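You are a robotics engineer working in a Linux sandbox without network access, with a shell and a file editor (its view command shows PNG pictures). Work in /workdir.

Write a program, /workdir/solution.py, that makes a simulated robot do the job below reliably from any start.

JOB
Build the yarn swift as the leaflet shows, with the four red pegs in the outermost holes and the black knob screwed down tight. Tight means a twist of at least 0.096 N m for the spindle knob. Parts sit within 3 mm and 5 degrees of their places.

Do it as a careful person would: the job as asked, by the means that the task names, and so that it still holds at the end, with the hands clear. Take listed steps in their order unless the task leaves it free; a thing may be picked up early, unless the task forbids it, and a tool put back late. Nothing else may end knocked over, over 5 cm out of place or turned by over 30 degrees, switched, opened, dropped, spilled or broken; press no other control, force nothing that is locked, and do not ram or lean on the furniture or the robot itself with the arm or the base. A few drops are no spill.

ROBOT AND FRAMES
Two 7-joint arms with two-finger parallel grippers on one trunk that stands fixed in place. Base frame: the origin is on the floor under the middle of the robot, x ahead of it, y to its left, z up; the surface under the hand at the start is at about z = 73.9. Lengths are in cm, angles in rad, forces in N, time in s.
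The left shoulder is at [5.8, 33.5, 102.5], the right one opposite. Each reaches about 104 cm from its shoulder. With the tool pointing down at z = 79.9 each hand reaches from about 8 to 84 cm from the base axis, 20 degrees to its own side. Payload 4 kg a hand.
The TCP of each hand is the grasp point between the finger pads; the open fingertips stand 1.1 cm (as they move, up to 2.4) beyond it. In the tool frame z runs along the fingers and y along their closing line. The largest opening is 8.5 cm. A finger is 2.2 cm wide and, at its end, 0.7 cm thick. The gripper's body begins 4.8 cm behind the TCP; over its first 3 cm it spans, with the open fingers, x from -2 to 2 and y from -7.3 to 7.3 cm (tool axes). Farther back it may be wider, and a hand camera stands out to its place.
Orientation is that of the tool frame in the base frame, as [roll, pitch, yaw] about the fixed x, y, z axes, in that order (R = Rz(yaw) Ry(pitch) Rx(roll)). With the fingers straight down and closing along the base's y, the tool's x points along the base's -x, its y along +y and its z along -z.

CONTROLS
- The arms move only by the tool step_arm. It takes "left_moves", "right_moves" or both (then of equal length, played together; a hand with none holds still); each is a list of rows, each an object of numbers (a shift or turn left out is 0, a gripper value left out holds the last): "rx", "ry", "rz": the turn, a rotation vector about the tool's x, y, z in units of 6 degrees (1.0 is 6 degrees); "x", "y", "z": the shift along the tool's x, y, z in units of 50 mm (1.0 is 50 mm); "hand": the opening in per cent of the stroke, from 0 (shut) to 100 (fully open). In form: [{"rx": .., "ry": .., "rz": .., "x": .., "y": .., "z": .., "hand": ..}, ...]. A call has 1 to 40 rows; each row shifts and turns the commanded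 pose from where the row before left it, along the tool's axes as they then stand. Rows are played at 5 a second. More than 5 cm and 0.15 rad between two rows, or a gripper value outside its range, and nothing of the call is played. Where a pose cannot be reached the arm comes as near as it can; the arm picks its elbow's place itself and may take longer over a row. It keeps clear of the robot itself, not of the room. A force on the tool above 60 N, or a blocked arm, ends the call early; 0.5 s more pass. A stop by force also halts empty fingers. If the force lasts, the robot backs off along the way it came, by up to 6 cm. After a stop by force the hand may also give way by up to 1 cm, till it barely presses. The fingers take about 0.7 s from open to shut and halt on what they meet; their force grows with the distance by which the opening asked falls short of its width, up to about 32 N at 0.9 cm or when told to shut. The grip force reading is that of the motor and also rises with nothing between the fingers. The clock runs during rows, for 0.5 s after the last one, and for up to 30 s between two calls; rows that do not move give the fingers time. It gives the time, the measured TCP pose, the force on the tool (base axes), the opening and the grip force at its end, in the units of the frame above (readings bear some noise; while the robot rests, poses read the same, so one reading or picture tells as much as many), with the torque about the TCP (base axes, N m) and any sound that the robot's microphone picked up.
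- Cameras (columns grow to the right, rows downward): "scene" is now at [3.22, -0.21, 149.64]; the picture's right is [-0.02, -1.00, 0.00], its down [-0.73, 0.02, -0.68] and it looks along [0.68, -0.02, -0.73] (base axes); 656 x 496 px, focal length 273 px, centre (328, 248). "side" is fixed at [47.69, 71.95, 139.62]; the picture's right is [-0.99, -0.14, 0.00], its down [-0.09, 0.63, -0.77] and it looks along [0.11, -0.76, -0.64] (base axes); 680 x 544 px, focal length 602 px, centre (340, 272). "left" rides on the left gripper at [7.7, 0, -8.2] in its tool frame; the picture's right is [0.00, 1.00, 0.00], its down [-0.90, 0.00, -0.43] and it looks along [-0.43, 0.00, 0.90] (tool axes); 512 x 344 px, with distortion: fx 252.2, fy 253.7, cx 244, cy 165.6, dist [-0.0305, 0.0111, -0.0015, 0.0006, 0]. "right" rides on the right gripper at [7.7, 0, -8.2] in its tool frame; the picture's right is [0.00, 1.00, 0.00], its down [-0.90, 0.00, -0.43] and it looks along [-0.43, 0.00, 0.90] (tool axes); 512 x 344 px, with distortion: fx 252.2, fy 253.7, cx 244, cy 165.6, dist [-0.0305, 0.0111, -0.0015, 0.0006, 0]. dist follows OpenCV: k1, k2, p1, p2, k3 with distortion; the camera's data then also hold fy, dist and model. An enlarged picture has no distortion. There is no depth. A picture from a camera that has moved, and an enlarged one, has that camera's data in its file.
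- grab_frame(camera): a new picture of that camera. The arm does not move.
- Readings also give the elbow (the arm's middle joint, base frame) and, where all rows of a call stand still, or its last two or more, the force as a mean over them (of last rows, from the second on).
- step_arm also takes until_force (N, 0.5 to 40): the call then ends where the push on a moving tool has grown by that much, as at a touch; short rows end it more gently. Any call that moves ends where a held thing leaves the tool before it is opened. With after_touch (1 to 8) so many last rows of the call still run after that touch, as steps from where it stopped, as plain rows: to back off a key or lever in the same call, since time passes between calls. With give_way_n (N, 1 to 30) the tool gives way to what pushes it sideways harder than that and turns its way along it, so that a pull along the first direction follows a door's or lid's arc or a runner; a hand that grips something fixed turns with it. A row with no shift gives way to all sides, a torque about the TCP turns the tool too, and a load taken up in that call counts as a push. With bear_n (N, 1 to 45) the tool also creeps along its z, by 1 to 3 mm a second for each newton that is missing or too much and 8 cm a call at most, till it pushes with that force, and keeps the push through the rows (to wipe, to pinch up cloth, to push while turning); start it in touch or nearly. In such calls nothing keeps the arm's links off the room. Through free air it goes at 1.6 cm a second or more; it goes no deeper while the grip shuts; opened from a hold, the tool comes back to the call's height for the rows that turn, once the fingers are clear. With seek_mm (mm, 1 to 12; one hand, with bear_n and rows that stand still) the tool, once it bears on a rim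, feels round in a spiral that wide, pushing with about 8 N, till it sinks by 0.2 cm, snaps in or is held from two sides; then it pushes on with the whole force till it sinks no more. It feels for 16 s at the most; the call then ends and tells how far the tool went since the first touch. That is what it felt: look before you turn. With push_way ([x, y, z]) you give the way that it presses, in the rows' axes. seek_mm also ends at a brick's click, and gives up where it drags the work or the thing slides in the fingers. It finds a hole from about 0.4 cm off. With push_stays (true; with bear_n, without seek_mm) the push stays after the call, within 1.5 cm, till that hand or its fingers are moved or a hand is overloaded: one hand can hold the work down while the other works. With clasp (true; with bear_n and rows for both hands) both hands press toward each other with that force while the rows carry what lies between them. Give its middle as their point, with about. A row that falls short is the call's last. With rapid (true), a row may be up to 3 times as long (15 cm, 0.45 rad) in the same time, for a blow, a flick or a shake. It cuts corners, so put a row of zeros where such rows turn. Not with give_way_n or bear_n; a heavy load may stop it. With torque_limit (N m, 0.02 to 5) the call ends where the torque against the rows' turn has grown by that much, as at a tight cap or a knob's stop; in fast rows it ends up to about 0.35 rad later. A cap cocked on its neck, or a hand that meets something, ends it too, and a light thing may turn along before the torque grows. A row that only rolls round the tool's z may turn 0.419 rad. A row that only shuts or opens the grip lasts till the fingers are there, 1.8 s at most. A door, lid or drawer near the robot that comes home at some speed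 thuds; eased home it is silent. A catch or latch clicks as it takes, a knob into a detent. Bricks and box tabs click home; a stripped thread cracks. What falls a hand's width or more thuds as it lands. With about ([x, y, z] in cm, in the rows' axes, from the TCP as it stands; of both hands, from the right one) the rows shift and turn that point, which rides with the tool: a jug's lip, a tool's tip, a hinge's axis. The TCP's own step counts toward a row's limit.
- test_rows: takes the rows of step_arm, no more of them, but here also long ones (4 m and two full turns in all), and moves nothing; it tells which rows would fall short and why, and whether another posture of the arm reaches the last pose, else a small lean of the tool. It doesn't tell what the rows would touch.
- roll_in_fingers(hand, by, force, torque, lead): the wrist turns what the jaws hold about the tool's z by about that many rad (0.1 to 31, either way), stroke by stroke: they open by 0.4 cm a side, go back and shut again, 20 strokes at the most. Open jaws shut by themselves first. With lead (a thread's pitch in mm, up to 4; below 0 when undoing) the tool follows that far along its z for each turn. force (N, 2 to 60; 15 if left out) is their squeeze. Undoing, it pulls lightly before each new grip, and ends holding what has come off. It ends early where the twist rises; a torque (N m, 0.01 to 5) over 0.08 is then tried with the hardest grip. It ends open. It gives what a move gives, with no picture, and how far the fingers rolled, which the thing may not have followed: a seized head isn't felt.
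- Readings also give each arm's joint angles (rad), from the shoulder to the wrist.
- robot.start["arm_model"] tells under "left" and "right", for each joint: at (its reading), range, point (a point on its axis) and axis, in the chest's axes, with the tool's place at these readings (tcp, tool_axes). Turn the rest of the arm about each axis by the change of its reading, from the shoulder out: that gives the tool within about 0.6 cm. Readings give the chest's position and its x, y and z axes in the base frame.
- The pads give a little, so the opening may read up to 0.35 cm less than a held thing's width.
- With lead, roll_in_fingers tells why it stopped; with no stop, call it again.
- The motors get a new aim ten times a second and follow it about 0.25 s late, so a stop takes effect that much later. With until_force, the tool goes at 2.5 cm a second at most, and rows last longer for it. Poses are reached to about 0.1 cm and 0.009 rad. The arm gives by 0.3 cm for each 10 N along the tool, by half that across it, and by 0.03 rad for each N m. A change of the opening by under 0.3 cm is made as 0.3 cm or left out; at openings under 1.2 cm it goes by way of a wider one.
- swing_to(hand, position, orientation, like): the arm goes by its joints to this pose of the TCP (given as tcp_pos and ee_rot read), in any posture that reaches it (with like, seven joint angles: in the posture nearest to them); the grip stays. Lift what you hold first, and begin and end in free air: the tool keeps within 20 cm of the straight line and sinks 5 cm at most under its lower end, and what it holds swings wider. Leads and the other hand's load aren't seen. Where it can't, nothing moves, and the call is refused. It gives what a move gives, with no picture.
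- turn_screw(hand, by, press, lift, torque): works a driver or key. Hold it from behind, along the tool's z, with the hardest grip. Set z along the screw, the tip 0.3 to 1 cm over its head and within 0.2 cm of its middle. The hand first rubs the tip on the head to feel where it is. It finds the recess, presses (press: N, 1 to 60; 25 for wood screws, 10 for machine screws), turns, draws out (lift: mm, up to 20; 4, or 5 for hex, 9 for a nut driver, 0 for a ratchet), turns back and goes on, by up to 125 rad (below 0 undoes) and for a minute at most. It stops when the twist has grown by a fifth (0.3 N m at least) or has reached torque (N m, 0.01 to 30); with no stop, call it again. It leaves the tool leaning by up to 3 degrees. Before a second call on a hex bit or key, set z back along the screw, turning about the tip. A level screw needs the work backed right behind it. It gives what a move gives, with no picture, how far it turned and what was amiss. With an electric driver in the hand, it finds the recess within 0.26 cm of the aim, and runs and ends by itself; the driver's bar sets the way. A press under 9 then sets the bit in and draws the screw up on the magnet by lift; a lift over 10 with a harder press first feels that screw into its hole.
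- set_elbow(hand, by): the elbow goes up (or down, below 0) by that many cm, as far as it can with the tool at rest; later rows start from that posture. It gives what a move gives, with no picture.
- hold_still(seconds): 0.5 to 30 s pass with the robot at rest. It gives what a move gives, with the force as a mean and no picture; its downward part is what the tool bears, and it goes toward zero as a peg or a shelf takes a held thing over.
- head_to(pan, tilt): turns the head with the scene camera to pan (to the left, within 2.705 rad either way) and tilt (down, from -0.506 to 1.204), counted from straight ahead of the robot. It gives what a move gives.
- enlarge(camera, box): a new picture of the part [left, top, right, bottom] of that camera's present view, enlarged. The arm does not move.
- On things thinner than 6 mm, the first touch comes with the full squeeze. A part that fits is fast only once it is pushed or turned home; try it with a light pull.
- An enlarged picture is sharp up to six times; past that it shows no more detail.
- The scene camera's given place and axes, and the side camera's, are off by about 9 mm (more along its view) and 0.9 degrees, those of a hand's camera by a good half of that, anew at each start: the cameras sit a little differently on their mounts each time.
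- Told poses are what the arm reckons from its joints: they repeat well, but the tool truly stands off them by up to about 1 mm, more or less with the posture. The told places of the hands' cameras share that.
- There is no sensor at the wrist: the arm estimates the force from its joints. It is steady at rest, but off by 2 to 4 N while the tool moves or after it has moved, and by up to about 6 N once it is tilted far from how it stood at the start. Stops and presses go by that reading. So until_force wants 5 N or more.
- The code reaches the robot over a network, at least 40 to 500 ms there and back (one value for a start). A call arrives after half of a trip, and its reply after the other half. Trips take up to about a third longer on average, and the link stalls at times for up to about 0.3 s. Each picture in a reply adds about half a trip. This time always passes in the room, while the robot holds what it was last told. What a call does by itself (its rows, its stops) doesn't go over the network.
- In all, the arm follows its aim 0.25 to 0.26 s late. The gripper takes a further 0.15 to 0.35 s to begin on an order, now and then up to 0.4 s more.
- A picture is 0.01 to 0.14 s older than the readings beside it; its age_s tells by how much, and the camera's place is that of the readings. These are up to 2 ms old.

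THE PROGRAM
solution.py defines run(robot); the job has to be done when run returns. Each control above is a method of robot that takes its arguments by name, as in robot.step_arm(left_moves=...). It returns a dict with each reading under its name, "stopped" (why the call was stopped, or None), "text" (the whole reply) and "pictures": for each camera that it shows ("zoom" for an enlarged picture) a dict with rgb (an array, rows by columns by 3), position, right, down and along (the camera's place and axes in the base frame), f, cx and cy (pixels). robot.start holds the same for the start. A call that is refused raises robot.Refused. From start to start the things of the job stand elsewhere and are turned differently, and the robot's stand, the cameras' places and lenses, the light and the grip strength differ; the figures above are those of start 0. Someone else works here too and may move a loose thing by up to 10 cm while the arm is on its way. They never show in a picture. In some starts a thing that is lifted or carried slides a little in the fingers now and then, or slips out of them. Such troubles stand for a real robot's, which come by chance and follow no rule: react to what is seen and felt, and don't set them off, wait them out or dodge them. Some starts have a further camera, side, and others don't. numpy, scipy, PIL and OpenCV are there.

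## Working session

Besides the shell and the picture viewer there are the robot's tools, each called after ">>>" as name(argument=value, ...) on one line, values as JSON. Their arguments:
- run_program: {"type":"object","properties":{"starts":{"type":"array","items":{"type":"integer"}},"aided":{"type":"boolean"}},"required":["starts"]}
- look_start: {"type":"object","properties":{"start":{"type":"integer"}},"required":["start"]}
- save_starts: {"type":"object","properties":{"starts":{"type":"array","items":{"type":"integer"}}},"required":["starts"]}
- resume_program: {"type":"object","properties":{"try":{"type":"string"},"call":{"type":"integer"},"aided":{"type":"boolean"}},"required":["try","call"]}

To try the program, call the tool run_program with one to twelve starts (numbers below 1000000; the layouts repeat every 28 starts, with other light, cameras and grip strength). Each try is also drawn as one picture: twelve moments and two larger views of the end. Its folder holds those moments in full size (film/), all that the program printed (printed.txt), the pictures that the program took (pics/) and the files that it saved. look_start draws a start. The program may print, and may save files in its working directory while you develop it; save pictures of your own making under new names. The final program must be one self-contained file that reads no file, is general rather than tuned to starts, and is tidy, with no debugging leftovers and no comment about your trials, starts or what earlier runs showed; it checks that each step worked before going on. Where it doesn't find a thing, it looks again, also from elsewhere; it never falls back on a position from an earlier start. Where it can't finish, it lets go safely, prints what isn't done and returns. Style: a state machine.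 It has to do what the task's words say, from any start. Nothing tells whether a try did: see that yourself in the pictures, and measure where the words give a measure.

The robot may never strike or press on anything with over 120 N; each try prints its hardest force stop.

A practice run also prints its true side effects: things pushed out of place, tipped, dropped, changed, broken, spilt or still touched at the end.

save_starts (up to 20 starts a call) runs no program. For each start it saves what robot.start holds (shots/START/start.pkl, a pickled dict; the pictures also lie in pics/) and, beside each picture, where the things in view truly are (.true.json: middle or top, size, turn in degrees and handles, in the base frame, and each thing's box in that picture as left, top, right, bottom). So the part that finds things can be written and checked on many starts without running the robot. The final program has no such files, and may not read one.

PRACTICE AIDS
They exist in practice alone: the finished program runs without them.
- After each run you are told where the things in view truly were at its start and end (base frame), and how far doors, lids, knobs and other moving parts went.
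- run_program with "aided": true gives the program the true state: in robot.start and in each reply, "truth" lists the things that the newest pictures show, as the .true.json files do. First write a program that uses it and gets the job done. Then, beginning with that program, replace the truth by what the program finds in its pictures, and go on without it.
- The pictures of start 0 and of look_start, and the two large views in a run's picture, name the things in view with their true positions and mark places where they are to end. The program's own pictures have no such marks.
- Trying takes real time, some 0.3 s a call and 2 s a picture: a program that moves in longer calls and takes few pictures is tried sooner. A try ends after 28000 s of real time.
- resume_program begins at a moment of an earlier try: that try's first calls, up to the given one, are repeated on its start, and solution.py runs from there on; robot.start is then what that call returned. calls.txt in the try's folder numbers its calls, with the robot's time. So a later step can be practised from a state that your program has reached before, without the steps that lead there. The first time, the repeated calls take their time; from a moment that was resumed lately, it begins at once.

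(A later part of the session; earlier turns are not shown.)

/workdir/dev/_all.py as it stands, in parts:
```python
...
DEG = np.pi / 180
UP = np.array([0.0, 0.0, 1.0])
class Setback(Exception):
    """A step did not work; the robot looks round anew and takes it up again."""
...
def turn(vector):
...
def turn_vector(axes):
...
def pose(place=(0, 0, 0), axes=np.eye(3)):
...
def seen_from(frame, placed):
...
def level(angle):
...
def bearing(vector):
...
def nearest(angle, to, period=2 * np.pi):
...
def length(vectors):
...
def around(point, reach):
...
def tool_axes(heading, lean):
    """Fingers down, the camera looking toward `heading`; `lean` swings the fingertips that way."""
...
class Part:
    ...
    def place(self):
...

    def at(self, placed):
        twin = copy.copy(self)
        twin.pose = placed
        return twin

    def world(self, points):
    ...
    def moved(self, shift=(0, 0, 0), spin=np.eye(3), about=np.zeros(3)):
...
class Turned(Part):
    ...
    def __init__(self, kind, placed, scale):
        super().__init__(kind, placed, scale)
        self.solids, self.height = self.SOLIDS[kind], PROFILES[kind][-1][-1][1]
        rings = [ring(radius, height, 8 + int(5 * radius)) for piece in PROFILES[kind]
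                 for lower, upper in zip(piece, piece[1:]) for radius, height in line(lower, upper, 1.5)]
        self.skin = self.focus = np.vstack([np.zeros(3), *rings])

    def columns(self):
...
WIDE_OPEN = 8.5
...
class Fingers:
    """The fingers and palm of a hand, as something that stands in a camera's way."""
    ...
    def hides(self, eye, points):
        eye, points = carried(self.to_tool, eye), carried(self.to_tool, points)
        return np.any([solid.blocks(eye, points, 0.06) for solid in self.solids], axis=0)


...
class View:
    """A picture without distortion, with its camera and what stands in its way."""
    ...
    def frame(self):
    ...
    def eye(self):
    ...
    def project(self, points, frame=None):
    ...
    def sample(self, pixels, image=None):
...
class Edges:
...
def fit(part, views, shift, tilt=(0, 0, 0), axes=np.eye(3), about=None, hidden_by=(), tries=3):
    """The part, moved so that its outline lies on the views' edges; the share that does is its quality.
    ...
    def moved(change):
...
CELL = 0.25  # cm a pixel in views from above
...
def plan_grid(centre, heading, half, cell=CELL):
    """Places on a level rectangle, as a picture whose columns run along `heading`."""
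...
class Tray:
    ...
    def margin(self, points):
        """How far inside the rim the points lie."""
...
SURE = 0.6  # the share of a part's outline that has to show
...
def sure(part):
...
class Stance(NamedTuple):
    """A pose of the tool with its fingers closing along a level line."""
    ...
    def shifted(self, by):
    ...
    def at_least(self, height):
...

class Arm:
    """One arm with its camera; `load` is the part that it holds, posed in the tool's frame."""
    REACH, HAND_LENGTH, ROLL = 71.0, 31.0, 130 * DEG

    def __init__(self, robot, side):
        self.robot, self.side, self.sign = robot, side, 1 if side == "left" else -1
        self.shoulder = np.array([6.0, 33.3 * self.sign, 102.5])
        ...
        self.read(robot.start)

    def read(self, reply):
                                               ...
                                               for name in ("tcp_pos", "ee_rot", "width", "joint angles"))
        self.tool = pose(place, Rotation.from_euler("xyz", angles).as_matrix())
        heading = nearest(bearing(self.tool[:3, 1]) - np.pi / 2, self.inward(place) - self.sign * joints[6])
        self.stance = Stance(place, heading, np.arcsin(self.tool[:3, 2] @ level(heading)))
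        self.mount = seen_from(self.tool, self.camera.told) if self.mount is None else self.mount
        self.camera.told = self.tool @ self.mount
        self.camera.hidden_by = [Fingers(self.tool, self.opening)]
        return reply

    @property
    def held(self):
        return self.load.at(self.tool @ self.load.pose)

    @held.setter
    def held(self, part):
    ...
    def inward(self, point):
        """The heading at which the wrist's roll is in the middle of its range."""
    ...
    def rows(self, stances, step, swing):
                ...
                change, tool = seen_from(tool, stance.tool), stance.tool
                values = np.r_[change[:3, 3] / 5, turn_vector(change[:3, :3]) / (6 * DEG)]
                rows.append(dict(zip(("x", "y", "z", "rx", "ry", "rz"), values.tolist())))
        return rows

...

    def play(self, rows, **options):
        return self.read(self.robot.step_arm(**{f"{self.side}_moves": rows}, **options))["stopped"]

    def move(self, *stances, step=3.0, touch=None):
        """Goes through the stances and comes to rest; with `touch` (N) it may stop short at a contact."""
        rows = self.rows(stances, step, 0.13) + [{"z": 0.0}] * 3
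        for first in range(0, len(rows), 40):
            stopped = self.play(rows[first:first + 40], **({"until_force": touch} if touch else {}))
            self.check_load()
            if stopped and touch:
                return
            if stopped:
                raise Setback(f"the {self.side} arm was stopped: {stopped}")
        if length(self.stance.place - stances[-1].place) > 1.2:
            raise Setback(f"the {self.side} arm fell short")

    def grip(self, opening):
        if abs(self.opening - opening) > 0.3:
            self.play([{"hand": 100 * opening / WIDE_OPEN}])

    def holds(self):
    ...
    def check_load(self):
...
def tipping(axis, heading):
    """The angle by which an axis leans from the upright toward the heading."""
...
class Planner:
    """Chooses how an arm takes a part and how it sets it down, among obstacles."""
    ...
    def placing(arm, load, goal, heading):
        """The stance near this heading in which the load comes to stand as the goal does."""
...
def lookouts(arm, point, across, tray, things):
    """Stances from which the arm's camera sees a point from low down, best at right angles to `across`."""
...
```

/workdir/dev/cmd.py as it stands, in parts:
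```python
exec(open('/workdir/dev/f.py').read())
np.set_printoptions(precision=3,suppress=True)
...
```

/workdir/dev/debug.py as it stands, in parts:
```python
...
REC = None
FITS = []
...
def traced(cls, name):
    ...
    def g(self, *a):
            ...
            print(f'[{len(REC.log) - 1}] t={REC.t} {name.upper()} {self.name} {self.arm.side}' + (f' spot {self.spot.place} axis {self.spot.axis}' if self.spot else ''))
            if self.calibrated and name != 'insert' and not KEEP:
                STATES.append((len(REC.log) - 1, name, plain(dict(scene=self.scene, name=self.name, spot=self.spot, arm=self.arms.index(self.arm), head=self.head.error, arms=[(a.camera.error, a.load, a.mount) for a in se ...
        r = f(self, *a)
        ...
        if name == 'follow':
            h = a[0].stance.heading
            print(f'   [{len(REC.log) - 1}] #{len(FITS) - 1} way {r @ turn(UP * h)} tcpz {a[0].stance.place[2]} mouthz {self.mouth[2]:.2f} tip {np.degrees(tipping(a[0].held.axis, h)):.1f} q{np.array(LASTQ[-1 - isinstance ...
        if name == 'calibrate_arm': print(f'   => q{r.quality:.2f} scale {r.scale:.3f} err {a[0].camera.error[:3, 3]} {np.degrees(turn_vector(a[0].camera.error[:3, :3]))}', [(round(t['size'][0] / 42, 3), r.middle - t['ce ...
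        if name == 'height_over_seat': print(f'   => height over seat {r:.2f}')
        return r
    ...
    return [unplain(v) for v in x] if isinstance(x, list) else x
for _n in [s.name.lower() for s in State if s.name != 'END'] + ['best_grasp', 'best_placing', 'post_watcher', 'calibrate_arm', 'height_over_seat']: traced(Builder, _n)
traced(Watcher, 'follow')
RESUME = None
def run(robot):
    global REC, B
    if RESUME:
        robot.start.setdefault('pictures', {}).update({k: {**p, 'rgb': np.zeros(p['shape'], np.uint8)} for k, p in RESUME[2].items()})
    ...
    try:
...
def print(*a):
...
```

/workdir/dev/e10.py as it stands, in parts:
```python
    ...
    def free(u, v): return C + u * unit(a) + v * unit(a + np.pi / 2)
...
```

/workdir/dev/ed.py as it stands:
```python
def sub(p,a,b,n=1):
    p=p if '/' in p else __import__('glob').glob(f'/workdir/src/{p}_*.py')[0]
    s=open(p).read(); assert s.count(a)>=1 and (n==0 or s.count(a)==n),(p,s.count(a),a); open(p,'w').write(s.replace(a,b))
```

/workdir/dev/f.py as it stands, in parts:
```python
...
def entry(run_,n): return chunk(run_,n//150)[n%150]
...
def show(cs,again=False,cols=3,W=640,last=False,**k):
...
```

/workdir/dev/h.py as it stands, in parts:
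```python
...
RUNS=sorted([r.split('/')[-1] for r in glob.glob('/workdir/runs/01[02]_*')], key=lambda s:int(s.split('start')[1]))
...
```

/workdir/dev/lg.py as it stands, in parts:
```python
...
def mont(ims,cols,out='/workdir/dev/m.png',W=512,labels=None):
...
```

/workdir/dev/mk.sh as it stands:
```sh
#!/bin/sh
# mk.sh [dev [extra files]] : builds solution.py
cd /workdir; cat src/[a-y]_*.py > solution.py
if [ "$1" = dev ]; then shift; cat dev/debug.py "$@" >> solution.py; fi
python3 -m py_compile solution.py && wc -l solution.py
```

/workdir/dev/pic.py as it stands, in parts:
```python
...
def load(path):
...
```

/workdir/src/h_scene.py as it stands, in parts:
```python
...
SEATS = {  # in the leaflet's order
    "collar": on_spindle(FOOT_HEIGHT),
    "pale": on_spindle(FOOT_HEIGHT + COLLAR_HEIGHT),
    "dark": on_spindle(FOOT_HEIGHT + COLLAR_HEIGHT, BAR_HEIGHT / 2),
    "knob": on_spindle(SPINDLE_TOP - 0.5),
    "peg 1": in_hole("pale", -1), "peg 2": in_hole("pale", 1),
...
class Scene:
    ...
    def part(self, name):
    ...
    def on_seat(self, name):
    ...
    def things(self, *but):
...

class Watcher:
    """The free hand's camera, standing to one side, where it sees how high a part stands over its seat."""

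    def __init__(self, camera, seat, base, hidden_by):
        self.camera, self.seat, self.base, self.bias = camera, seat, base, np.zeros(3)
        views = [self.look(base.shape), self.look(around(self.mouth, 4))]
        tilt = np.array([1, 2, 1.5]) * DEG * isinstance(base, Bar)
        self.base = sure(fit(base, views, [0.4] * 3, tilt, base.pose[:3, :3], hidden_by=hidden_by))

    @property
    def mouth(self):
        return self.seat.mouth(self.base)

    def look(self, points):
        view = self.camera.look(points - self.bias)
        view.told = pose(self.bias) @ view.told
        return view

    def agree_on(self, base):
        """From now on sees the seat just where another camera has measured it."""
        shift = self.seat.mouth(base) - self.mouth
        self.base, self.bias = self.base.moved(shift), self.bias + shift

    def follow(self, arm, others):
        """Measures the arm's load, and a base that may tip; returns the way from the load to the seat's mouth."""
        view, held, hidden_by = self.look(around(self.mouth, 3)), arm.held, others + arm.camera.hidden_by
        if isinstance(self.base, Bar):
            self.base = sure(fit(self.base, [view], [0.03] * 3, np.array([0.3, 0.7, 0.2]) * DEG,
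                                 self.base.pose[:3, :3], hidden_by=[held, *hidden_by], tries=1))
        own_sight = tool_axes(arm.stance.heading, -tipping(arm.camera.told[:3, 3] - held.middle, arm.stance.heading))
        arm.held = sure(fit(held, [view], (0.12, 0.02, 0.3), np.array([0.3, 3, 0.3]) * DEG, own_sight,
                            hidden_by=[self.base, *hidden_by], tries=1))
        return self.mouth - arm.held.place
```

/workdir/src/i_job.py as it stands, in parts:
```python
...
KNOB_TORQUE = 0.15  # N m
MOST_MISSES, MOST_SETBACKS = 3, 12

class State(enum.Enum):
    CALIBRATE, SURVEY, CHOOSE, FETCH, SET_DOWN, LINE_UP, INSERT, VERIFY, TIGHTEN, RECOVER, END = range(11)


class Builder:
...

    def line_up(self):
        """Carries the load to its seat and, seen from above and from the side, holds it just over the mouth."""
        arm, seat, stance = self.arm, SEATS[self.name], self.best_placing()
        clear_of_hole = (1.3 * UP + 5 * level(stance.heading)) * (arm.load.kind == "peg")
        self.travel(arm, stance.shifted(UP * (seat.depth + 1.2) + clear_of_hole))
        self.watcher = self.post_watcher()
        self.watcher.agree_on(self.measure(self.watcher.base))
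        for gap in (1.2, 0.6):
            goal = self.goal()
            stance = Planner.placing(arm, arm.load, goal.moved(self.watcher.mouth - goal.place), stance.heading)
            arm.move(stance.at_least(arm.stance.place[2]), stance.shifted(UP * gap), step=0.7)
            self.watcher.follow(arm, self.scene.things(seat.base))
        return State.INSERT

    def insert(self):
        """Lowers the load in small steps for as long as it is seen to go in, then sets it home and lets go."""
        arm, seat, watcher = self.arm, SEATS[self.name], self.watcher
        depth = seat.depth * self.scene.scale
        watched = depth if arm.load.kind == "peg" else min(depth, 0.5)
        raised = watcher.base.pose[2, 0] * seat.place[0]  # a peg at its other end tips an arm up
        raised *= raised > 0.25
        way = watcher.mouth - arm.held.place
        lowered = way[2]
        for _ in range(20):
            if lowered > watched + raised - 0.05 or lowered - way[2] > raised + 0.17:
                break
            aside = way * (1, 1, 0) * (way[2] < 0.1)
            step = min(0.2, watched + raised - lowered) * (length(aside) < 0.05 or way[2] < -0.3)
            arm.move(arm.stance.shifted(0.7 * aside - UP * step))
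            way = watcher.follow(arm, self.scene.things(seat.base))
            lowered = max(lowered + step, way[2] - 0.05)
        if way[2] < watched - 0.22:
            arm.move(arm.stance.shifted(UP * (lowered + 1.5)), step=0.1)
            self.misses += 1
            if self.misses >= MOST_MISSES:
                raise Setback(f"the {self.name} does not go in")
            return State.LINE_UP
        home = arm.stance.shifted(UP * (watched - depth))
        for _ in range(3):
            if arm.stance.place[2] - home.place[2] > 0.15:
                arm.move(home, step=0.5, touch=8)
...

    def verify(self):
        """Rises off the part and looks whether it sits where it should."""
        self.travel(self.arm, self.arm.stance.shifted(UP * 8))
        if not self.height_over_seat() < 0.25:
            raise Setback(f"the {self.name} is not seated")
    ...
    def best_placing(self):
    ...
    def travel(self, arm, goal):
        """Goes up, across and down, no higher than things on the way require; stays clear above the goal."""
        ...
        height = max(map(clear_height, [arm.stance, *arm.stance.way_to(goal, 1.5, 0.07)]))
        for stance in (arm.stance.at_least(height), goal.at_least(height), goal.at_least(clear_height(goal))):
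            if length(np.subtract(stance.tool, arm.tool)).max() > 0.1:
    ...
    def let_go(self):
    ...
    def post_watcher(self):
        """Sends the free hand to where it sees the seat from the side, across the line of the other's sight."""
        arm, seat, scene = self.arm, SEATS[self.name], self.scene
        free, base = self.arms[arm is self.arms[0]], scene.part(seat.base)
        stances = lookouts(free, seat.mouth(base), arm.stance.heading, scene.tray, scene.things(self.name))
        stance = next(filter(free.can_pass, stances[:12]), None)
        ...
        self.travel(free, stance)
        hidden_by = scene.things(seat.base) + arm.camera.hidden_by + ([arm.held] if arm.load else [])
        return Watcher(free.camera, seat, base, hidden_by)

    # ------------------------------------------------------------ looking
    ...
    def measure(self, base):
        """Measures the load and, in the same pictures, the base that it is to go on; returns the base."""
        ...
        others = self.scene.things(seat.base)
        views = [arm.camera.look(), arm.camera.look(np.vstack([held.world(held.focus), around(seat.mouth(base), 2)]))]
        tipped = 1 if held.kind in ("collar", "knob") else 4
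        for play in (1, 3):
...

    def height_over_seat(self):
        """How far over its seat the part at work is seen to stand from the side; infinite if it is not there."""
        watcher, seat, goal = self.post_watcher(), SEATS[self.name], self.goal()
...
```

```bash
cd /workdir
cp -r src dev/src_021 && cat > /tmp/e.py <<'E'
import sys; sys.path.insert(0,'/workdir/dev')
from ed import sub
sub('b','points, 0.06) for solid','points, 0.2) for solid')
sub('b','''        self.skin = self.focus = np.vstack([np.zeros(3), *rings])
''','''        self.skin = np.vstack([np.zeros(3), *rings])
        self.focus = self.skin[self.skin[:, 2] < 3]
''')
sub('f','''class Arm:
    """One arm with its camera; `load` is the part that it holds, posed in the tool's frame."""
    REACH, HAND_LENGTH, ROLL = 71.0, 31.0, 130 * DEG
''','''def row(shift=np.zeros(3), spin=np.zeros(3)):
    return dict(zip(("x", "y", "z", "rx", "ry", "rz"), np.r_[shift / 5, spin / (6 * DEG)].tolist()))


class Arm:
    """One arm with its camera; `load` is the part that it holds, posed in the tool's frame."""
    REACH, HAND_LENGTH, ROLL = 71.0, 31.0, 130 * DEG
    FINEST_SHIFT = 0.075  # poses are reached only to about a millimetre
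''')
sub('f','''        self.tool = pose(place, Rotation.from_euler("xyz", angles).as_matrix())
        heading = nearest(bearing(self.tool[:3, 1]) - np.pi / 2, self.inward(place) - self.sign * joints[6])
        self.stance = Stance(place, heading, np.arcsin(self.tool[:3, 2] @ level(heading)))
        self.mount = seen_from(self.tool, self.camera.told) if self.mount is None else self.mount
        self.camera.told = self.tool @ self.mount
        self.camera.hidden_by = [Fingers(self.tool, self.opening)]
        return reply
''','''        tool = pose(place, Rotation.from_euler("xyz", angles).as_matrix())
        heading = nearest(bearing(tool[:3, 1]) - np.pi / 2, self.inward(place) - self.sign * joints[6])
        self.stance = Stance(place, heading, np.arcsin(tool[:3, 2] @ level(heading)))
        self.mount = seen_from(tool, self.camera.told) if self.mount is None else self.mount
        self.camera.told = tool @ self.mount
        self.camera.hidden_by = [Fingers(tool, self.opening)]
        return reply

    @property
    def tool(self):
        """The tool's pose by the last reading or, more finely, by the last picture of the hand's camera."""
        return self.camera.told @ np.linalg.inv(self.mount)
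''')
sub('f','''                values = np.r_[change[:3, 3] / 5, turn_vector(change[:3, :3]) / (6 * DEG)]
                rows.append(dict(zip(("x", "y", "z", "rx", "ry", "rz"), values.tolist())))
''','''                rows.append(row(change[:3, 3], turn_vector(change[:3, :3])))
''')
sub('f','''    def play(self, rows, **options):
        return self.read(self.robot.step_arm(**{f"{self.side}_moves": rows}, **options))["stopped"]

    def move(self, *stances, step=3.0, touch=None):
        """Goes through the stances and comes to rest; with `touch` (N) it may stop short at a contact."""
        rows = self.rows(stances, step, 0.13) + [{"z": 0.0}] * 3
        for first in range(0, len(rows), 40):
            stopped = self.play(rows[first:first + 40], **({"until_force": touch} if touch else {}))
            self.check_load()
            if stopped and touch:
                return
            if stopped:
                raise Setback(f"the {self.side} arm was stopped: {stopped}")
        if length(self.stance.place - stances[-1].place) > 1.2:
            raise Setback(f"the {self.side} arm fell short")

    def grip(self, opening):
        if abs(self.opening - opening) > 0.3:
            self.play([{"hand": 100 * opening / WIDE_OPEN}])
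''','''    def step(self, rows, **options):
        return self.read(self.robot.step_arm(**{f"{self.side}_moves": rows}, **options))["stopped"]

    def play(self, rows, touch=None):
        """Plays the rows and comes to rest; with `touch` (N), returns True where it stopped at a contact."""
        rows = rows + [row()] * 3
        for first in range(0, len(rows), 40):
            stopped = self.step(rows[first:first + 40], **({"until_force": touch} if touch else {}))
            self.check_load()
            if stopped and touch:
                return True
            if stopped:
                raise Setback(f"the {self.side} arm was stopped: {stopped}")
        return False

    def move(self, *stances, step=3.0, touch=None):
        touched = self.play(self.rows(stances, step, 0.13), touch)
        if not touched and length(self.stance.place - stances[-1].place) > 1.2:
            raise Setback(f"the {self.side} arm fell short")

    def nudge(self, shift=np.zeros(3), spin=np.zeros(3)):
        """A small step that leaves the rest of the commanded pose just as it is."""
        self.play([row(shift @ self.tool[:3, :3], spin @ self.tool[:3, :3])])

    def trim(self, aside):
        """Moves the load's lower end sideways, a peg's the last bit by a slight tilt; False if it is there."""
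        if length(aside) > self.FINEST_SHIFT:
            self.nudge(aside)
        elif length(aside) > 0.03 and self.load.kind == "peg":
            self.nudge(spin=np.cross(aside, UP) / (self.tool[2, 3] - self.held.place[2]))
        else:
            return False
        return True

    def grip(self, opening):
        if abs(self.opening - opening) > 0.3:
            self.step([{"hand": 100 * opening / WIDE_OPEN}])
''')
s=open('/workdir/src/h_scene.py').read()
s=s[:s.index('class Watcher:')]+'''class Watcher:
    """The free hand's camera, standing to one side, where it sees how high the arm's load is over its seat."""

    def __init__(self, camera, arm, seat, base, others):
        self.camera, self.arm, self.seat, self.base, self.others = camera, arm, seat, base, others
        self.bias = np.zeros(3)
        views = [self.look(base.shape), self.look(around(self.mouth, 4))]
        tilt = np.array([1, 2, 1.5]) * DEG * isinstance(base, Bar)
        self.base = sure(fit(base, views, [0.4] * 3, tilt, base.pose[:3, :3], hidden_by=[arm.held] if arm.load else []))
        raised = self.base.pose[2, 0] * seat.place[0]
        self.raised = raised if raised > 0.12 else 0.0  # a peg at its other end may tip a bar up
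        self.level = self.mouth[2] - self.raised

    @property
    def mouth(self):
        return self.seat.mouth(self.base)

    @property
    def aside(self):
        """The level way from the load to the mouth."""
        return (self.mouth - self.arm.held.place) * (1, 1, 0)

    @property
    def entered(self):
        return self.mouth[2] - self.arm.held.place[2]

    @property
    def pressed(self):
        """How far the mouth lies under its height on a level base."""
        return self.level + self.bias[2] - self.mouth[2]

    def look(self, points):
        view = self.camera.look(points - self.bias)
        view.told = pose(self.bias) @ view.told
        view.hidden_by = view.hidden_by + self.arm.camera.hidden_by + self.others
        return view

    def agree_on(self, base):
        """From now on sees the seat just where another camera has measured it."""
        shift = self.seat.mouth(base) - self.mouth
        self.base, self.bias = self.base.moved(shift), self.bias + shift

    def follow(self):
        """Measures the load anew, and a base that may tip; what it cannot see well stays as it was reckoned."""
        arm, base = self.arm, self.base
        own_eye, view, held = arm.camera.look().eye, self.look(around(self.mouth, 3)), arm.held
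        if isinstance(base, Bar):
            seen = fit(base, [view], [0.03] * 3, np.array([0.3, 0.7, 0.2]) * DEG, base.pose[:3, :3],
                       hidden_by=[held], tries=1)
            self.base = seen if seen.quality > SURE else base
        own_sight = tool_axes(arm.stance.heading, -tipping(own_eye - held.middle, arm.stance.heading))
        seen = fit(held, [view], (0.12, 0.02, 0.3), np.array([0.3, 3, 0.3]) * DEG, own_sight,
                   hidden_by=[self.base], tries=1)
        arm.held = seen if seen.quality > SURE else held
'''
open('/workdir/src/h_scene.py','w').write(s)
s=open('/workdir/src/i_job.py').read()
a,b=s.index('    def line_up(self):'),s.index('    def verify(self):')
s=s[:a]+'''    def line_up(self):
        """Carries the load to its seat and, seen from above and from the side, holds it just over the mouth."""
        arm, stance = self.arm, self.best_placing()
        clear_of_hole = (1.3 * UP + (1.5 + 6 * abs(stance.lean)) * level(stance.heading)) * (arm.load.kind == "peg")
        self.travel(arm, stance.shifted(UP * (SEATS[self.name].depth + 1.2) + clear_of_hole))
        self.watcher = watcher = self.post_watcher()
        watcher.agree_on(self.measure(watcher.base))
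        for gap in (1.2, 0.35):
            goal = self.goal()
            stance = Planner.placing(arm, arm.load, goal.moved(watcher.mouth - goal.place), stance.heading)
            arm.move(stance.at_least(arm.stance.place[2]), stance.shifted(UP * gap), step=0.7)
            watcher.follow()
        other_aim = 0.06 * level(self.misses * np.pi / 2) * (self.misses > 1)
        for _ in range(10):
            if arm.trim(watcher.aside + other_aim):
                watcher.follow()
        return State.INSERT

    def insert(self):
        """Lowers the load a millimetre at a time until it is seen to go in; from a rim it backs off."""
        watcher = self.watcher
        lowered, step = watcher.entered, 0.1
        while step > 0 or lowered > -0.3:
            self.arm.nudge(-UP * step)
            watcher.follow()
            lowered += step
            if watcher.entered > 0.3:
                return State.SEAT
            if watcher.pressed > 0.06 or lowered - watcher.entered > watcher.raised + 0.3:
                step = -0.2
        self.misses += 1
        if self.misses >= MOST_MISSES:
            raise Setback(f"the {self.name} does not go in")
        return State.LINE_UP

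    def seat(self):
        """Sets the load home and lets go; a peg is watched all the way, since its bar has to end level."""
        arm, watcher, depth = self.arm, self.watcher, SEATS[self.name].depth * self.scene.scale
        if arm.load.kind == "peg":
            for _ in range(30):
                to_go, binds = depth - watcher.entered - watcher.pressed, watcher.pressed > 0.05
                if to_go < (0.2 if binds else 0.05):
                    break
                step = -0.2 if binds else 0.2 if to_go > 0.3 else 0.1
                arm.nudge(watcher.aside * (binds or length(watcher.aside) > 0.06) / 2 - UP * step)
                watcher.follow()
        else:
            home = arm.stance.shifted(UP * (watcher.entered - depth))
            for _ in range(3):
                if arm.stance.place[2] - home.place[2] > 0.12:
                    arm.move(home, step=0.5, touch=8)
            if arm.stance.place[2] - home.place[2] > 1.3:
                raise Setback(f"the {self.name} sticks on the spindle")
        self.let_go()
        return State.VERIFY

'''+s[b:]
open('/workdir/src/i_job.py','w').write(s)
sub('i','MOST_MISSES, MOST_SETBACKS = 3, 12','MOST_MISSES, MOST_SETBACKS = 6, 12')
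sub('i','INSERT, VERIFY, TIGHTEN, RECOVER, END = range(11)','INSERT, SEAT, VERIFY, TIGHTEN, RECOVER, END = range(12)')
sub('i','''        hidden_by = scene.things(seat.base) + arm.camera.hidden_by + ([arm.held] if arm.load else [])
        return Watcher(free.camera, seat, base, hidden_by)
''','''        return Watcher(free.camera, arm, seat, base, scene.things(seat.base))
''')
sub('i','''        for stance in (arm.stance.at_least(height), goal''','''        if arm.load and height > arm.stance.place[2]:
            arm.move(arm.stance.at_least(min(height, arm.stance.place[2] + 2)), step=0.15)
        for stance in (arm.stance.at_least(height), goal''')
sub('i','''        views = [arm.camera.look(), arm.camera.look(np.vstack([held.world(held.focus), around(seat.mouth(base), 2)]))]
''','''        views = [arm.camera.look(points) for points in (None, held.world(held.focus), around(seat.mouth(base), 2))]
''')
E
python3 /tmp/e.py; grep -n "height_over_seat" -B1 -A1 runs/021_*/trace.txt | grep -B2 "inf" | cut -c1-200; grep -n "focus" src/*.py
```

```text
runs/021_start0/trace.txt-82-   watcher 53 cm, -20 deg
runs/021_start0/trace.txt:83:   [187] #81 height_over_seat r pale q0.99 moved [ 0.4   0.2  -0.19] err [ 0.46  0.29 -0.2 ] tilt 0.3/0 dyaw -0.1
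runs/021_start0/trace.txt-84-   => height over seat inf
--
runs/021_start0/trace.txt-111-   watcher 53 cm, -20 deg
runs/021_start0/trace.txt:112:   [243] #103 height_over_seat r pale q0.99 moved [ 0.35  0.21 -0.21] err [ 0.42  0.38 -0.21] tilt 0.4/0 dyaw -0.1
runs/021_start0/trace.txt-113-   => height over seat inf
--
runs/021_start0/trace.txt-384-   watcher 38 cm, 30 deg
runs/021_start0/trace.txt:385:   [753] #385 height_over_seat r peg q0.27 moved [-0.52  0.12  0.53] err [-27.89   9.05   8.27] tilt 0.5/90
runs/021_start0/trace.txt-386-   => height over seat inf
--
runs/021_start9/trace.txt-133-   watcher 38 cm, -40 deg
runs/021_start9/trace.txt:134:   [281] #117 height_over_seat r dark q0.99 moved [-0.25  0.3  -0.24] err [-0.28  0.53 -0.17] tilt 1.0/0 dyaw -0.2
runs/021_start9/trace.txt-135-   => height over seat inf
src/b_parts.py:80:        self.focus = self.skin[self.skin[:, 2] < 3]
src/b_parts.py:131:    focus = solids[0].corners * (0.15, 1, 1)
src/i_job.py:436:        views = [camera.look(), camera.look(np.vstack([part.world(part.focus), around(part.middle, 3)]))]
src/i_job.py:450:        views = [arm.camera.look(points) for points in (None, held.world(held.focus), around(seat.mouth(base), 2))]
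src/i_job.py:465:        view = watcher.look(np.vstack([goal.world(goal.focus), around(goal.place, 3)]))
```

```bash
cd /workdir && cat > /tmp/e.py <<'E'
import sys; sys.path.insert(0,'/workdir/dev')
from ed import sub
sub('b','''    def at(self, placed):''','''    @property
    def close_up(self):
        """What a close look at it has to show."""
        return np.vstack([self.world(self.focus), around(self.middle, max(3.0, self.height / 2))])

    def at(self, placed):''')
sub('i','camera.look(np.vstack([part.world(part.focus), around(part.middle, 3)]))]','camera.look(part.close_up)]')
sub('h','''    def __init__(self, camera, arm, seat, base, others):
        self.camera, self.arm, self.seat, self.base, self.others = camera, arm, seat, base, others
        self.bias = np.zeros(3)
        views = [self.look(base.shape), self.look(around(self.mouth, 4))]
        tilt = np.array([1, 2, 1.5]) * DEG * isinstance(base, Bar)
        self.base = sure(fit(base, views, [0.4] * 3, tilt, base.pose[:3, :3], hidden_by=[arm.held] if arm.load else []))
        raised = self.base.pose[2, 0] * seat.place[0]
''','''    def __init__(self, camera, arm, scene, name):
        self.camera, self.arm, self.seat, self.bias = camera, arm, SEATS[name], np.zeros(3)
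        self.base, self.others = scene.part(self.seat.base), scene.things(name, self.seat.base)
        self.on_base = seen_from(self.base.pose, scene.on_seat(name).pose)
        views = [self.look(self.base.shape), self.look(around(self.mouth, 4))]
        tilt = np.array([1, 2, 1.5]) * DEG * isinstance(self.base, Bar)
        self.base = sure(fit(self.base, views, [0.4] * 3, tilt, self.base.pose[:3, :3],
                             hidden_by=[arm.held if arm.load else scene.part(name)]))
        raised = self.base.pose[2, 0] * self.seat.place[0]
''')
open('/workdir/src/h_scene.py','a').write('''
    def height_of(self, part):
        """How far over its seat a part that was let go is seen to stand; infinite if it is not there."""
        goal = part.at(self.base.pose @ self.on_base)
        tilt = np.array([1, 1, 1.5]) * DEG * isinstance(part, Bar) + np.array([1, 1, 0]) * DEG * (part.kind == "peg")
        seen = fit(goal, [self.look(goal.close_up)], (0.08, 0.08, 0.5), tilt, about=goal.place, hidden_by=[self.base])
        miss = seen.place - goal.place
        return miss[2] if seen.quality > SURE and length(miss[:2]) < 0.4 else np.inf
''')
s=open('/workdir/src/i_job.py').read()
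a,b=s.index('\n    def height_over_seat(self):'),s.index('\n\ndef run(robot)')
s=s[:a]+s[b:]
s=s.replace('self.height_over_seat()','self.post_watcher().height_of(self.goal())')
open('/workdir/src/i_job.py','w').write(s)
sub('i','''        free, base = self.arms[arm is self.arms[0]], scene.part(seat.base)
        stances = lookouts(free, seat.mouth(base), arm''','''        free, mouth = self.arms[arm is self.arms[0]], seat.mouth(scene.part(seat.base))
        stances = lookouts(free, mouth, arm''')
sub('i','Watcher(free.camera, arm, seat, base, scene.things(seat.base))','Watcher(free.camera, arm, scene, self.name)')
d='/workdir/dev/debug.py'
sub(d,"name != 'insert' and","name not in ('insert', 'seat') and")
sub(d,", 'height_over_seat']: traced","]: traced")
sub(d,"name == 'height_over_seat'","name == 'height_of'")
sub(d,"traced(Watcher, 'follow')","traced(Watcher, 'follow'); traced(Watcher, 'height_of')")
sub(d,"""            h = a[0].stance.heading
            print(f'   [{len(REC.log) - 1}] #{len(FITS) - 1} way {r @ turn(UP * h)} tcpz {a[0].stance.place[2]} mouthz {self.mouth[2]:.2f} tip {np.degrees(tipping(a[0].held.axis, h)):.1f} q""","""            h = self.arm.stance.heading
            print(f'   [{len(REC.log) - 1}] #{len(FITS) - 1} way {(self.aside + UP * self.entered) @ turn(UP * h)} tcpz {self.arm.tool[2, 3]:.2f} pressed {self.pressed:.2f} tip {np.degrees(self.arm.held.axis @ turn(UP * h))[:2].round(1)} q""")
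E
python3 /tmp/e.py; dev/mk.sh dev; head -20 runs/021_start9/trace.txt | cut -c1-150; python3 - <<'E'
exec(open('/workdir/dev/f.py').read())
ims=[]
for n in range(0,14):
    name,kw,q=entry('021_start9',n)
    print(n,name,kw if name!='step_arm' else '')
    if name=='enlarge' and len(ims)<4:
        pic=q['pictures']['zoom']
        v=View({**pic,'rgb':cv2.imdecode(pic['png'],1)},types.SimpleNamespace(name='scene',error=np.eye(4),hidden_by=[]))
        ims.append(v.rgb.astype(np.uint8))
        t=object.__new__(Tray)
        try: t.__init__(v,74.5)
        except Setback: pass
        print(t.__dict__)
        grid = plan_grid((65, 0, 74.5), 0, (40, 70)); ims.append(v.sample(v.project(grid)).astype(np.uint8))
mont(ims,2,W=800)
E
```

```text
1793 solution.py
[0] t=0 CALIBRATE foot left
calibrate: the tray is not in sight
[6] t=15.8 RECOVER foot left
[7] t=18.3 CALIBRATE foot left
   [10] #1 fit_whole_bar s pale q0.72 moved [ 0.05  0.   -0.03] err [-1.01 -3.71  1.75] tilt 0.6/0 dyaw 0.7
   [10] #2 fit_whole_bar s pale q0.74 moved [ 0.    0.03 -0.05] err [-1.58  3.94  1.73] tilt 0.6/0 dyaw 0.7
   [11] #4 fit_whole_bar s dark q0.75 moved [0.01 0.   0.03] err [-0.9  -3.41  2.18] tilt 0.2/0 dyaw 0.3
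   [11] #5 fit_whole_bar s dark q0.73 moved [-0.05 -0.01  0.01] err [-1.47  4.2   2.16] tilt 0.3/0 dyaw 0.3
   [14] #7 fit_whole_bar l pale q0.62 moved [-0.07  0.01 -0.01] err [ 0.44 -3.73 -0.2 ] tilt 0.1/0 dyaw -0.4
   [14] #8 fit_whole_bar l pale q0.64 moved [ 0.07  0.01 -0.01] err [-0.04  3.89 -0.2 ] tilt 0.1/0 dyaw -0.4
   => q1.00 scale 1.009 err [ 0.19  0.1  -0.47] [-0.02 -0.12  0.19] [(1.01, array([ 0.09, -0.05, -0.  ]))]
   [34] #15 fit_whole_bar r dark q0.66 moved [-0.04 -0.01 -0.01] err [ 0.27 -3.85  0.71] tilt 0.3/0 dyaw -0.2
   [34] #16 fit_whole_bar r dark q0.65 moved [ 0.03  0.   -0.04] err [-0.23  3.78  0.68] tilt 0.4/0 dyaw -0.2
   => q1.00 scale 1.008 err [ 0.07 -0.17  0.33] [-0.16 -0.15  0.39] [(1.01, array([ 0.  , -0.03,  0.08]))]
   [50] #22 fit_whole_bar s pale q0.71 moved [ 0.06 -0.03 -0.02] err [-0.62 -3.49  1.18] tilt 0.5/0 dyaw 0.6
   [50] #23 fit_whole_bar s pale q0.74 moved [ 0.    0.06 -0.05] err [-1.19  4.23  1.15] tilt 0.5/0 dyaw 0.6
   [51] #25 fit_whole_bar s dark q0.74 moved [-0.02 -0.04  0.07] err [-0.4  -3.48  1.56] tilt 0.3/0 dyaw 0.3
   [51] #26 fit_whole_bar s dark q0.72 moved [-0.07  0.03  0.04] err [-0.96  4.21  1.52] tilt 0.3/0 dyaw 0.3
[51] t=84.1 SURVEY foot left
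   [53] #27 identify s foot q0.98 moved [ 0.09 -0.13 -0.2 ] err [ 0.23  0.07 -0.21] tilt 0.0/0
0 start {}
1 step_arm 
2 step_arm 
3 step_arm 
4 step_arm 
5 head_to {'pan': 0.0, 'tilt': 0.85}
6 enlarge {'camera': 'scene', 'box': [0, 0, 656, 496]}
{'centre': array([69.59, 35.78, 74.5 ], dtype=float32), 'heading': np.float32(0.076771855), 'half': array([12.27, 20.27], dtype=float32)}
7 hold_still {'seconds': 1.5}
8 head_to {'pan': 0.0, 'tilt': 0.85}
9 enlarge {'camera': 'scene', 'box': [0, 0, 656, 496]}
{'centre': array([71.2 , 15.28, 74.5 ], dtype=float32), 'heading': np.float32(0.07442379), 'half': array([12.35, 40.81], dtype=float32)}
10 enlarge {'camera': 'scene', 'box': [144, 207, 324, 343]}
11 enlarge {'camera': 'scene', 'box': [252, 193, 419, 319]}
12 test_rows {'left_moves': [{'x': 0.9861857819209788, 'y': 1.9303432273509535, 'z': 0.15510495208317251, 'rx': 0.03058704804651963, 'ry': 1.0972013877974334, 'rz': 0.8495015009854893}, {'x': 1.1295287165588093, 'y': 1.8367539974968927, 'z': 0.2708219879398911, 'rx': -0.1481720063846656, 'ry': 1.1008412049934282, 'rz': 0.8330162676531837}, {'x': 1.2444753082104711, 'y': 1.7275348384119966, 'z': 0.4356024647896419, 'rx': -0.2430670725980144, 'ry': 1.1008412049934277, 'rz': 0.8104254708913888}]}
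13 step_arm 
```

View /workdir/dev/m.png

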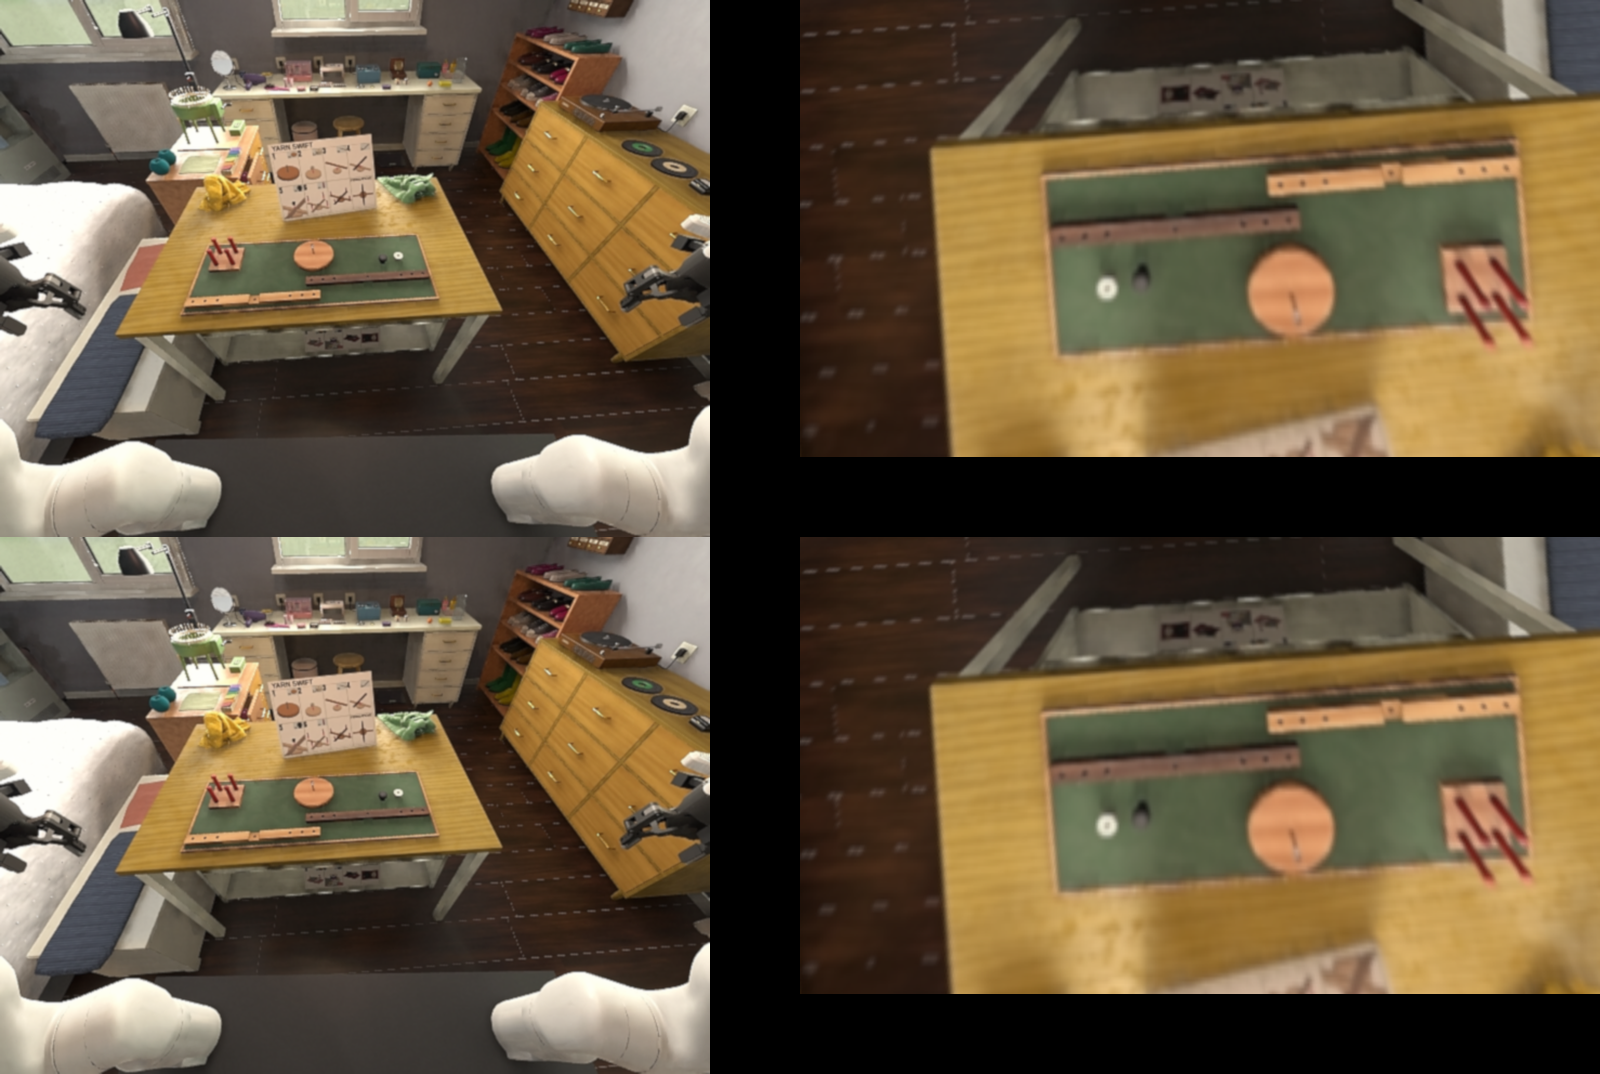

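```bash
cd /workdir && cat > /tmp/e.py <<'E'
import sys; sys.path.insert(0,'/workdir/dev')
from ed import sub
sub('e','''            count, labels, stats, _ = cv2.connectedComponentsWithStats(green)
            if count < 2:
                raise Setback("the tray is not in sight")
            mat = labels == 1 + stats[1:, cv2.CC_STAT_AREA].argmax()
''','''            joined = cv2.morphologyEx(green, cv2.MORPH_CLOSE, np.ones((int(6 / CELL) | 1, 1)))  # across the bars
            joined = cv2.morphologyEx(joined, cv2.MORPH_OPEN, np.ones((3, int(2 / CELL) | 1)))
            count, labels, stats, _ = cv2.connectedComponentsWithStats(joined)
            if count < 2:
                raise Setback("the tray is not in sight")
            mat = (labels == 1 + stats[1:, cv2.CC_STAT_AREA].argmax()) & (green > 0)
''')
E
python3 /tmp/e.py; ls shots; cat > dev/t12.py <<'E'
exec(open('/workdir/dev/f.py').read())
from PIL import Image
ims=[];lb=[]
for s in sorted(int(x) for x in os.listdir('/workdir/shots')):
    if sys.argv[1:] and not int(sys.argv[1])<=s<=int(sys.argv[2]): continue
    f=glob.glob(f'/workdir/shots/{s}/pics/*scene.png')[0]
    pic=pickle.load(open(f'/workdir/shots/{s}/start.pkl','rb'))['pictures']['scene']
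    v=View(pic,types.SimpleNamespace(name='scene',error=np.eye(4),hidden_by=[]))
    t=object.__new__(Tray); ok=True
    try: t.__init__(v,74.5)
    except Setback: ok=False
    print(s,ok,t.__dict__.get('half'))
E
python3 - <<'E'
exec(open('/workdir/dev/f.py').read())
print(open('/workdir/dev/lg.py').read())
E
ls -la runs/01[02]_start1*/ | head -40
```

```text
0
1
10
11
12
13
14
15
16
17
18
19
2
28
29
3
30
31
32
33
34
35
36
37
38
39
4
40
41
42
43
44
45
46
47
5
6
7
8
9
import pickle,cv2,numpy as np
from PIL import Image, ImageDraw
np.set_printoptions(precision=3, suppress=True, linewidth=200)
def log(run):
    L=pickle.load(open(f'/workdir/runs/{run}/log.pkl','rb'))
    for e in L: e['pic']['rgb']=cv2.imdecode(e['pic']['png'],1)
    return L
def mont(ims,cols,out='/workdir/dev/m.png',W=512,labels=None):
    H=W*344//512
    M=Image.new('RGB',(cols*W,((len(ims)+cols-1)//cols)*H))
    for i,a in enumerate(ims):
        im=Image.fromarray(a); s=min(W/im.width,H/im.height)
        if s!=1: im=im.resize((int(im.width*s),int(im.height*s)),Image.LANCZOS)
        if labels: ImageDraw.Draw(im).text((3,3),labels[i],fill=(255,255,0))
        M.paste(im,((i%cols)*W,(i//cols)*H))
    M.save(out)

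runs/010_start1/:
total 21644
drwxr-xr-x  2 agent agent     4096 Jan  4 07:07 .
drwxr-xr-x 47 agent agent     4096 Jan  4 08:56 ..
-rw-r--r--  1 agent agent     3423 Jan  1  1970 calls.txt
-rw-r--r--  1 agent agent  1494985 Jan  1  1970 film.png
-rw-r--r--  1 agent agent 20643267 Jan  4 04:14 log.pkl
-rw-r--r--  1 agent agent        0 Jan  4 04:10 printed.txt
-rw-r--r--  1 agent agent    11025 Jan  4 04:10 solution.py

runs/010_start10/:
total 23008
drwxr-xr-x  2 agent agent     4096 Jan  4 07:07 .
drwxr-xr-x 47 agent agent     4096 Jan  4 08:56 ..
-rw-r--r--  1 agent agent     3406 Jan  1  1970 calls.txt
-rw-r--r--  1 agent agent  1606438 Jan  1  1970 film.png
-rw-r--r--  1 agent agent 21924164 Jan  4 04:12 log.pkl
-rw-r--r--  1 agent agent        0 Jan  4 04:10 printed.txt
-rw-r--r--  1 agent agent    11025 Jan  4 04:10 solution.py

runs/010_start12/:
total 26936
drwxr-xr-x  2 agent agent     4096 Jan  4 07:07 .
drwxr-xr-x 47 agent agent     4096 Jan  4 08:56 ..
-rw-r--r--  1 agent agent     3435 Jan  1  1970 calls.txt
-rw-r--r--  1 agent agent  1520965 Jan  1  1970 film.png
-rw-r--r--  1 agent agent 26028575 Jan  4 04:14 log.pkl
-rw-r--r--  1 agent agent      706 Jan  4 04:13 printed.txt
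-rw-r--r--  1 agent agent    11025 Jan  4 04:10 solution.py

runs/010_start13/:
total 24896
drwxr-xr-x  2 agent agent     4096 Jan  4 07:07 .
drwxr-xr-x 47 agent agent     4096 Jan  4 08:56 ..
-rw-r--r--  1 agent agent     3399 Jan  1  1970 calls.txt
-rw-r--r--  1 agent agent  1605675 Jan  1  1970 film.png
-rw-r--r--  1 agent agent 23852587 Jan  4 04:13 log.pkl
-rw-r--r--  1 agent agent     1108 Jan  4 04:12 printed.txt
-rw-r--r--  1 agent agent    11025 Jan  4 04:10 solution.py
```

```bash
cd /workdir && cat > /tmp/e.py <<'E'
import sys; sys.path.insert(0,'/workdir/dev')
from ed import sub
sub('e','''np.ones((int(6 / CELL) | 1, 1)))  # across the bars
            joined = cv2.morphologyEx(joined, cv2.MORPH_OPEN, np.ones((3, int(2 / CELL) | 1)))
''','''np.ones((25, 25)))  # across the things that lie on it
''')
E
python3 /tmp/e.py; cat > dev/t12.py <<'E'
exec(open('/workdir/dev/f.py').read())
ims=[];lb=[]
def one(pic,label):
    v=View(pic,types.SimpleNamespace(name='scene',error=np.eye(4),hidden_by=[]))
    t=object.__new__(Tray); ok=True
    try: t.__init__(v,74.5)
    except Setback: ok=False
    grid = plan_grid((65, 0, 74.5), 0, (40, 70)); im=v.sample(v.project(grid)).astype(np.uint8)
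    if 'half' in t.__dict__: im[abs(t.margin(grid))<0.3]=(255,0,255)
    ims.append(im[::-1,::-1]); lb.append(f"{label} {ok} {t.__dict__.get('half')}")
if sys.argv[1]=='shots':
    for s in sorted(int(x) for x in os.listdir('/workdir/shots'))[20:]:
        one(pickle.load(open(f'/workdir/shots/{s}/start.pkl','rb'))['pictures']['scene'],s)
for r in RUNS:
    L=pickle.load(open(f'/workdir/runs/{r}/log.pkl','rb'))
    e=[e for e in L if e['pic']['position'][2]>135 and e['pic']['position'][0]<20][0]
    one({**e['pic'],'rgb':cv2.imdecode(e['pic']['png'],1)},r)
mont(ims,6,W=330,labels=lb)
E
python3 dev/t12.py shots
```

```text
(no output)
```

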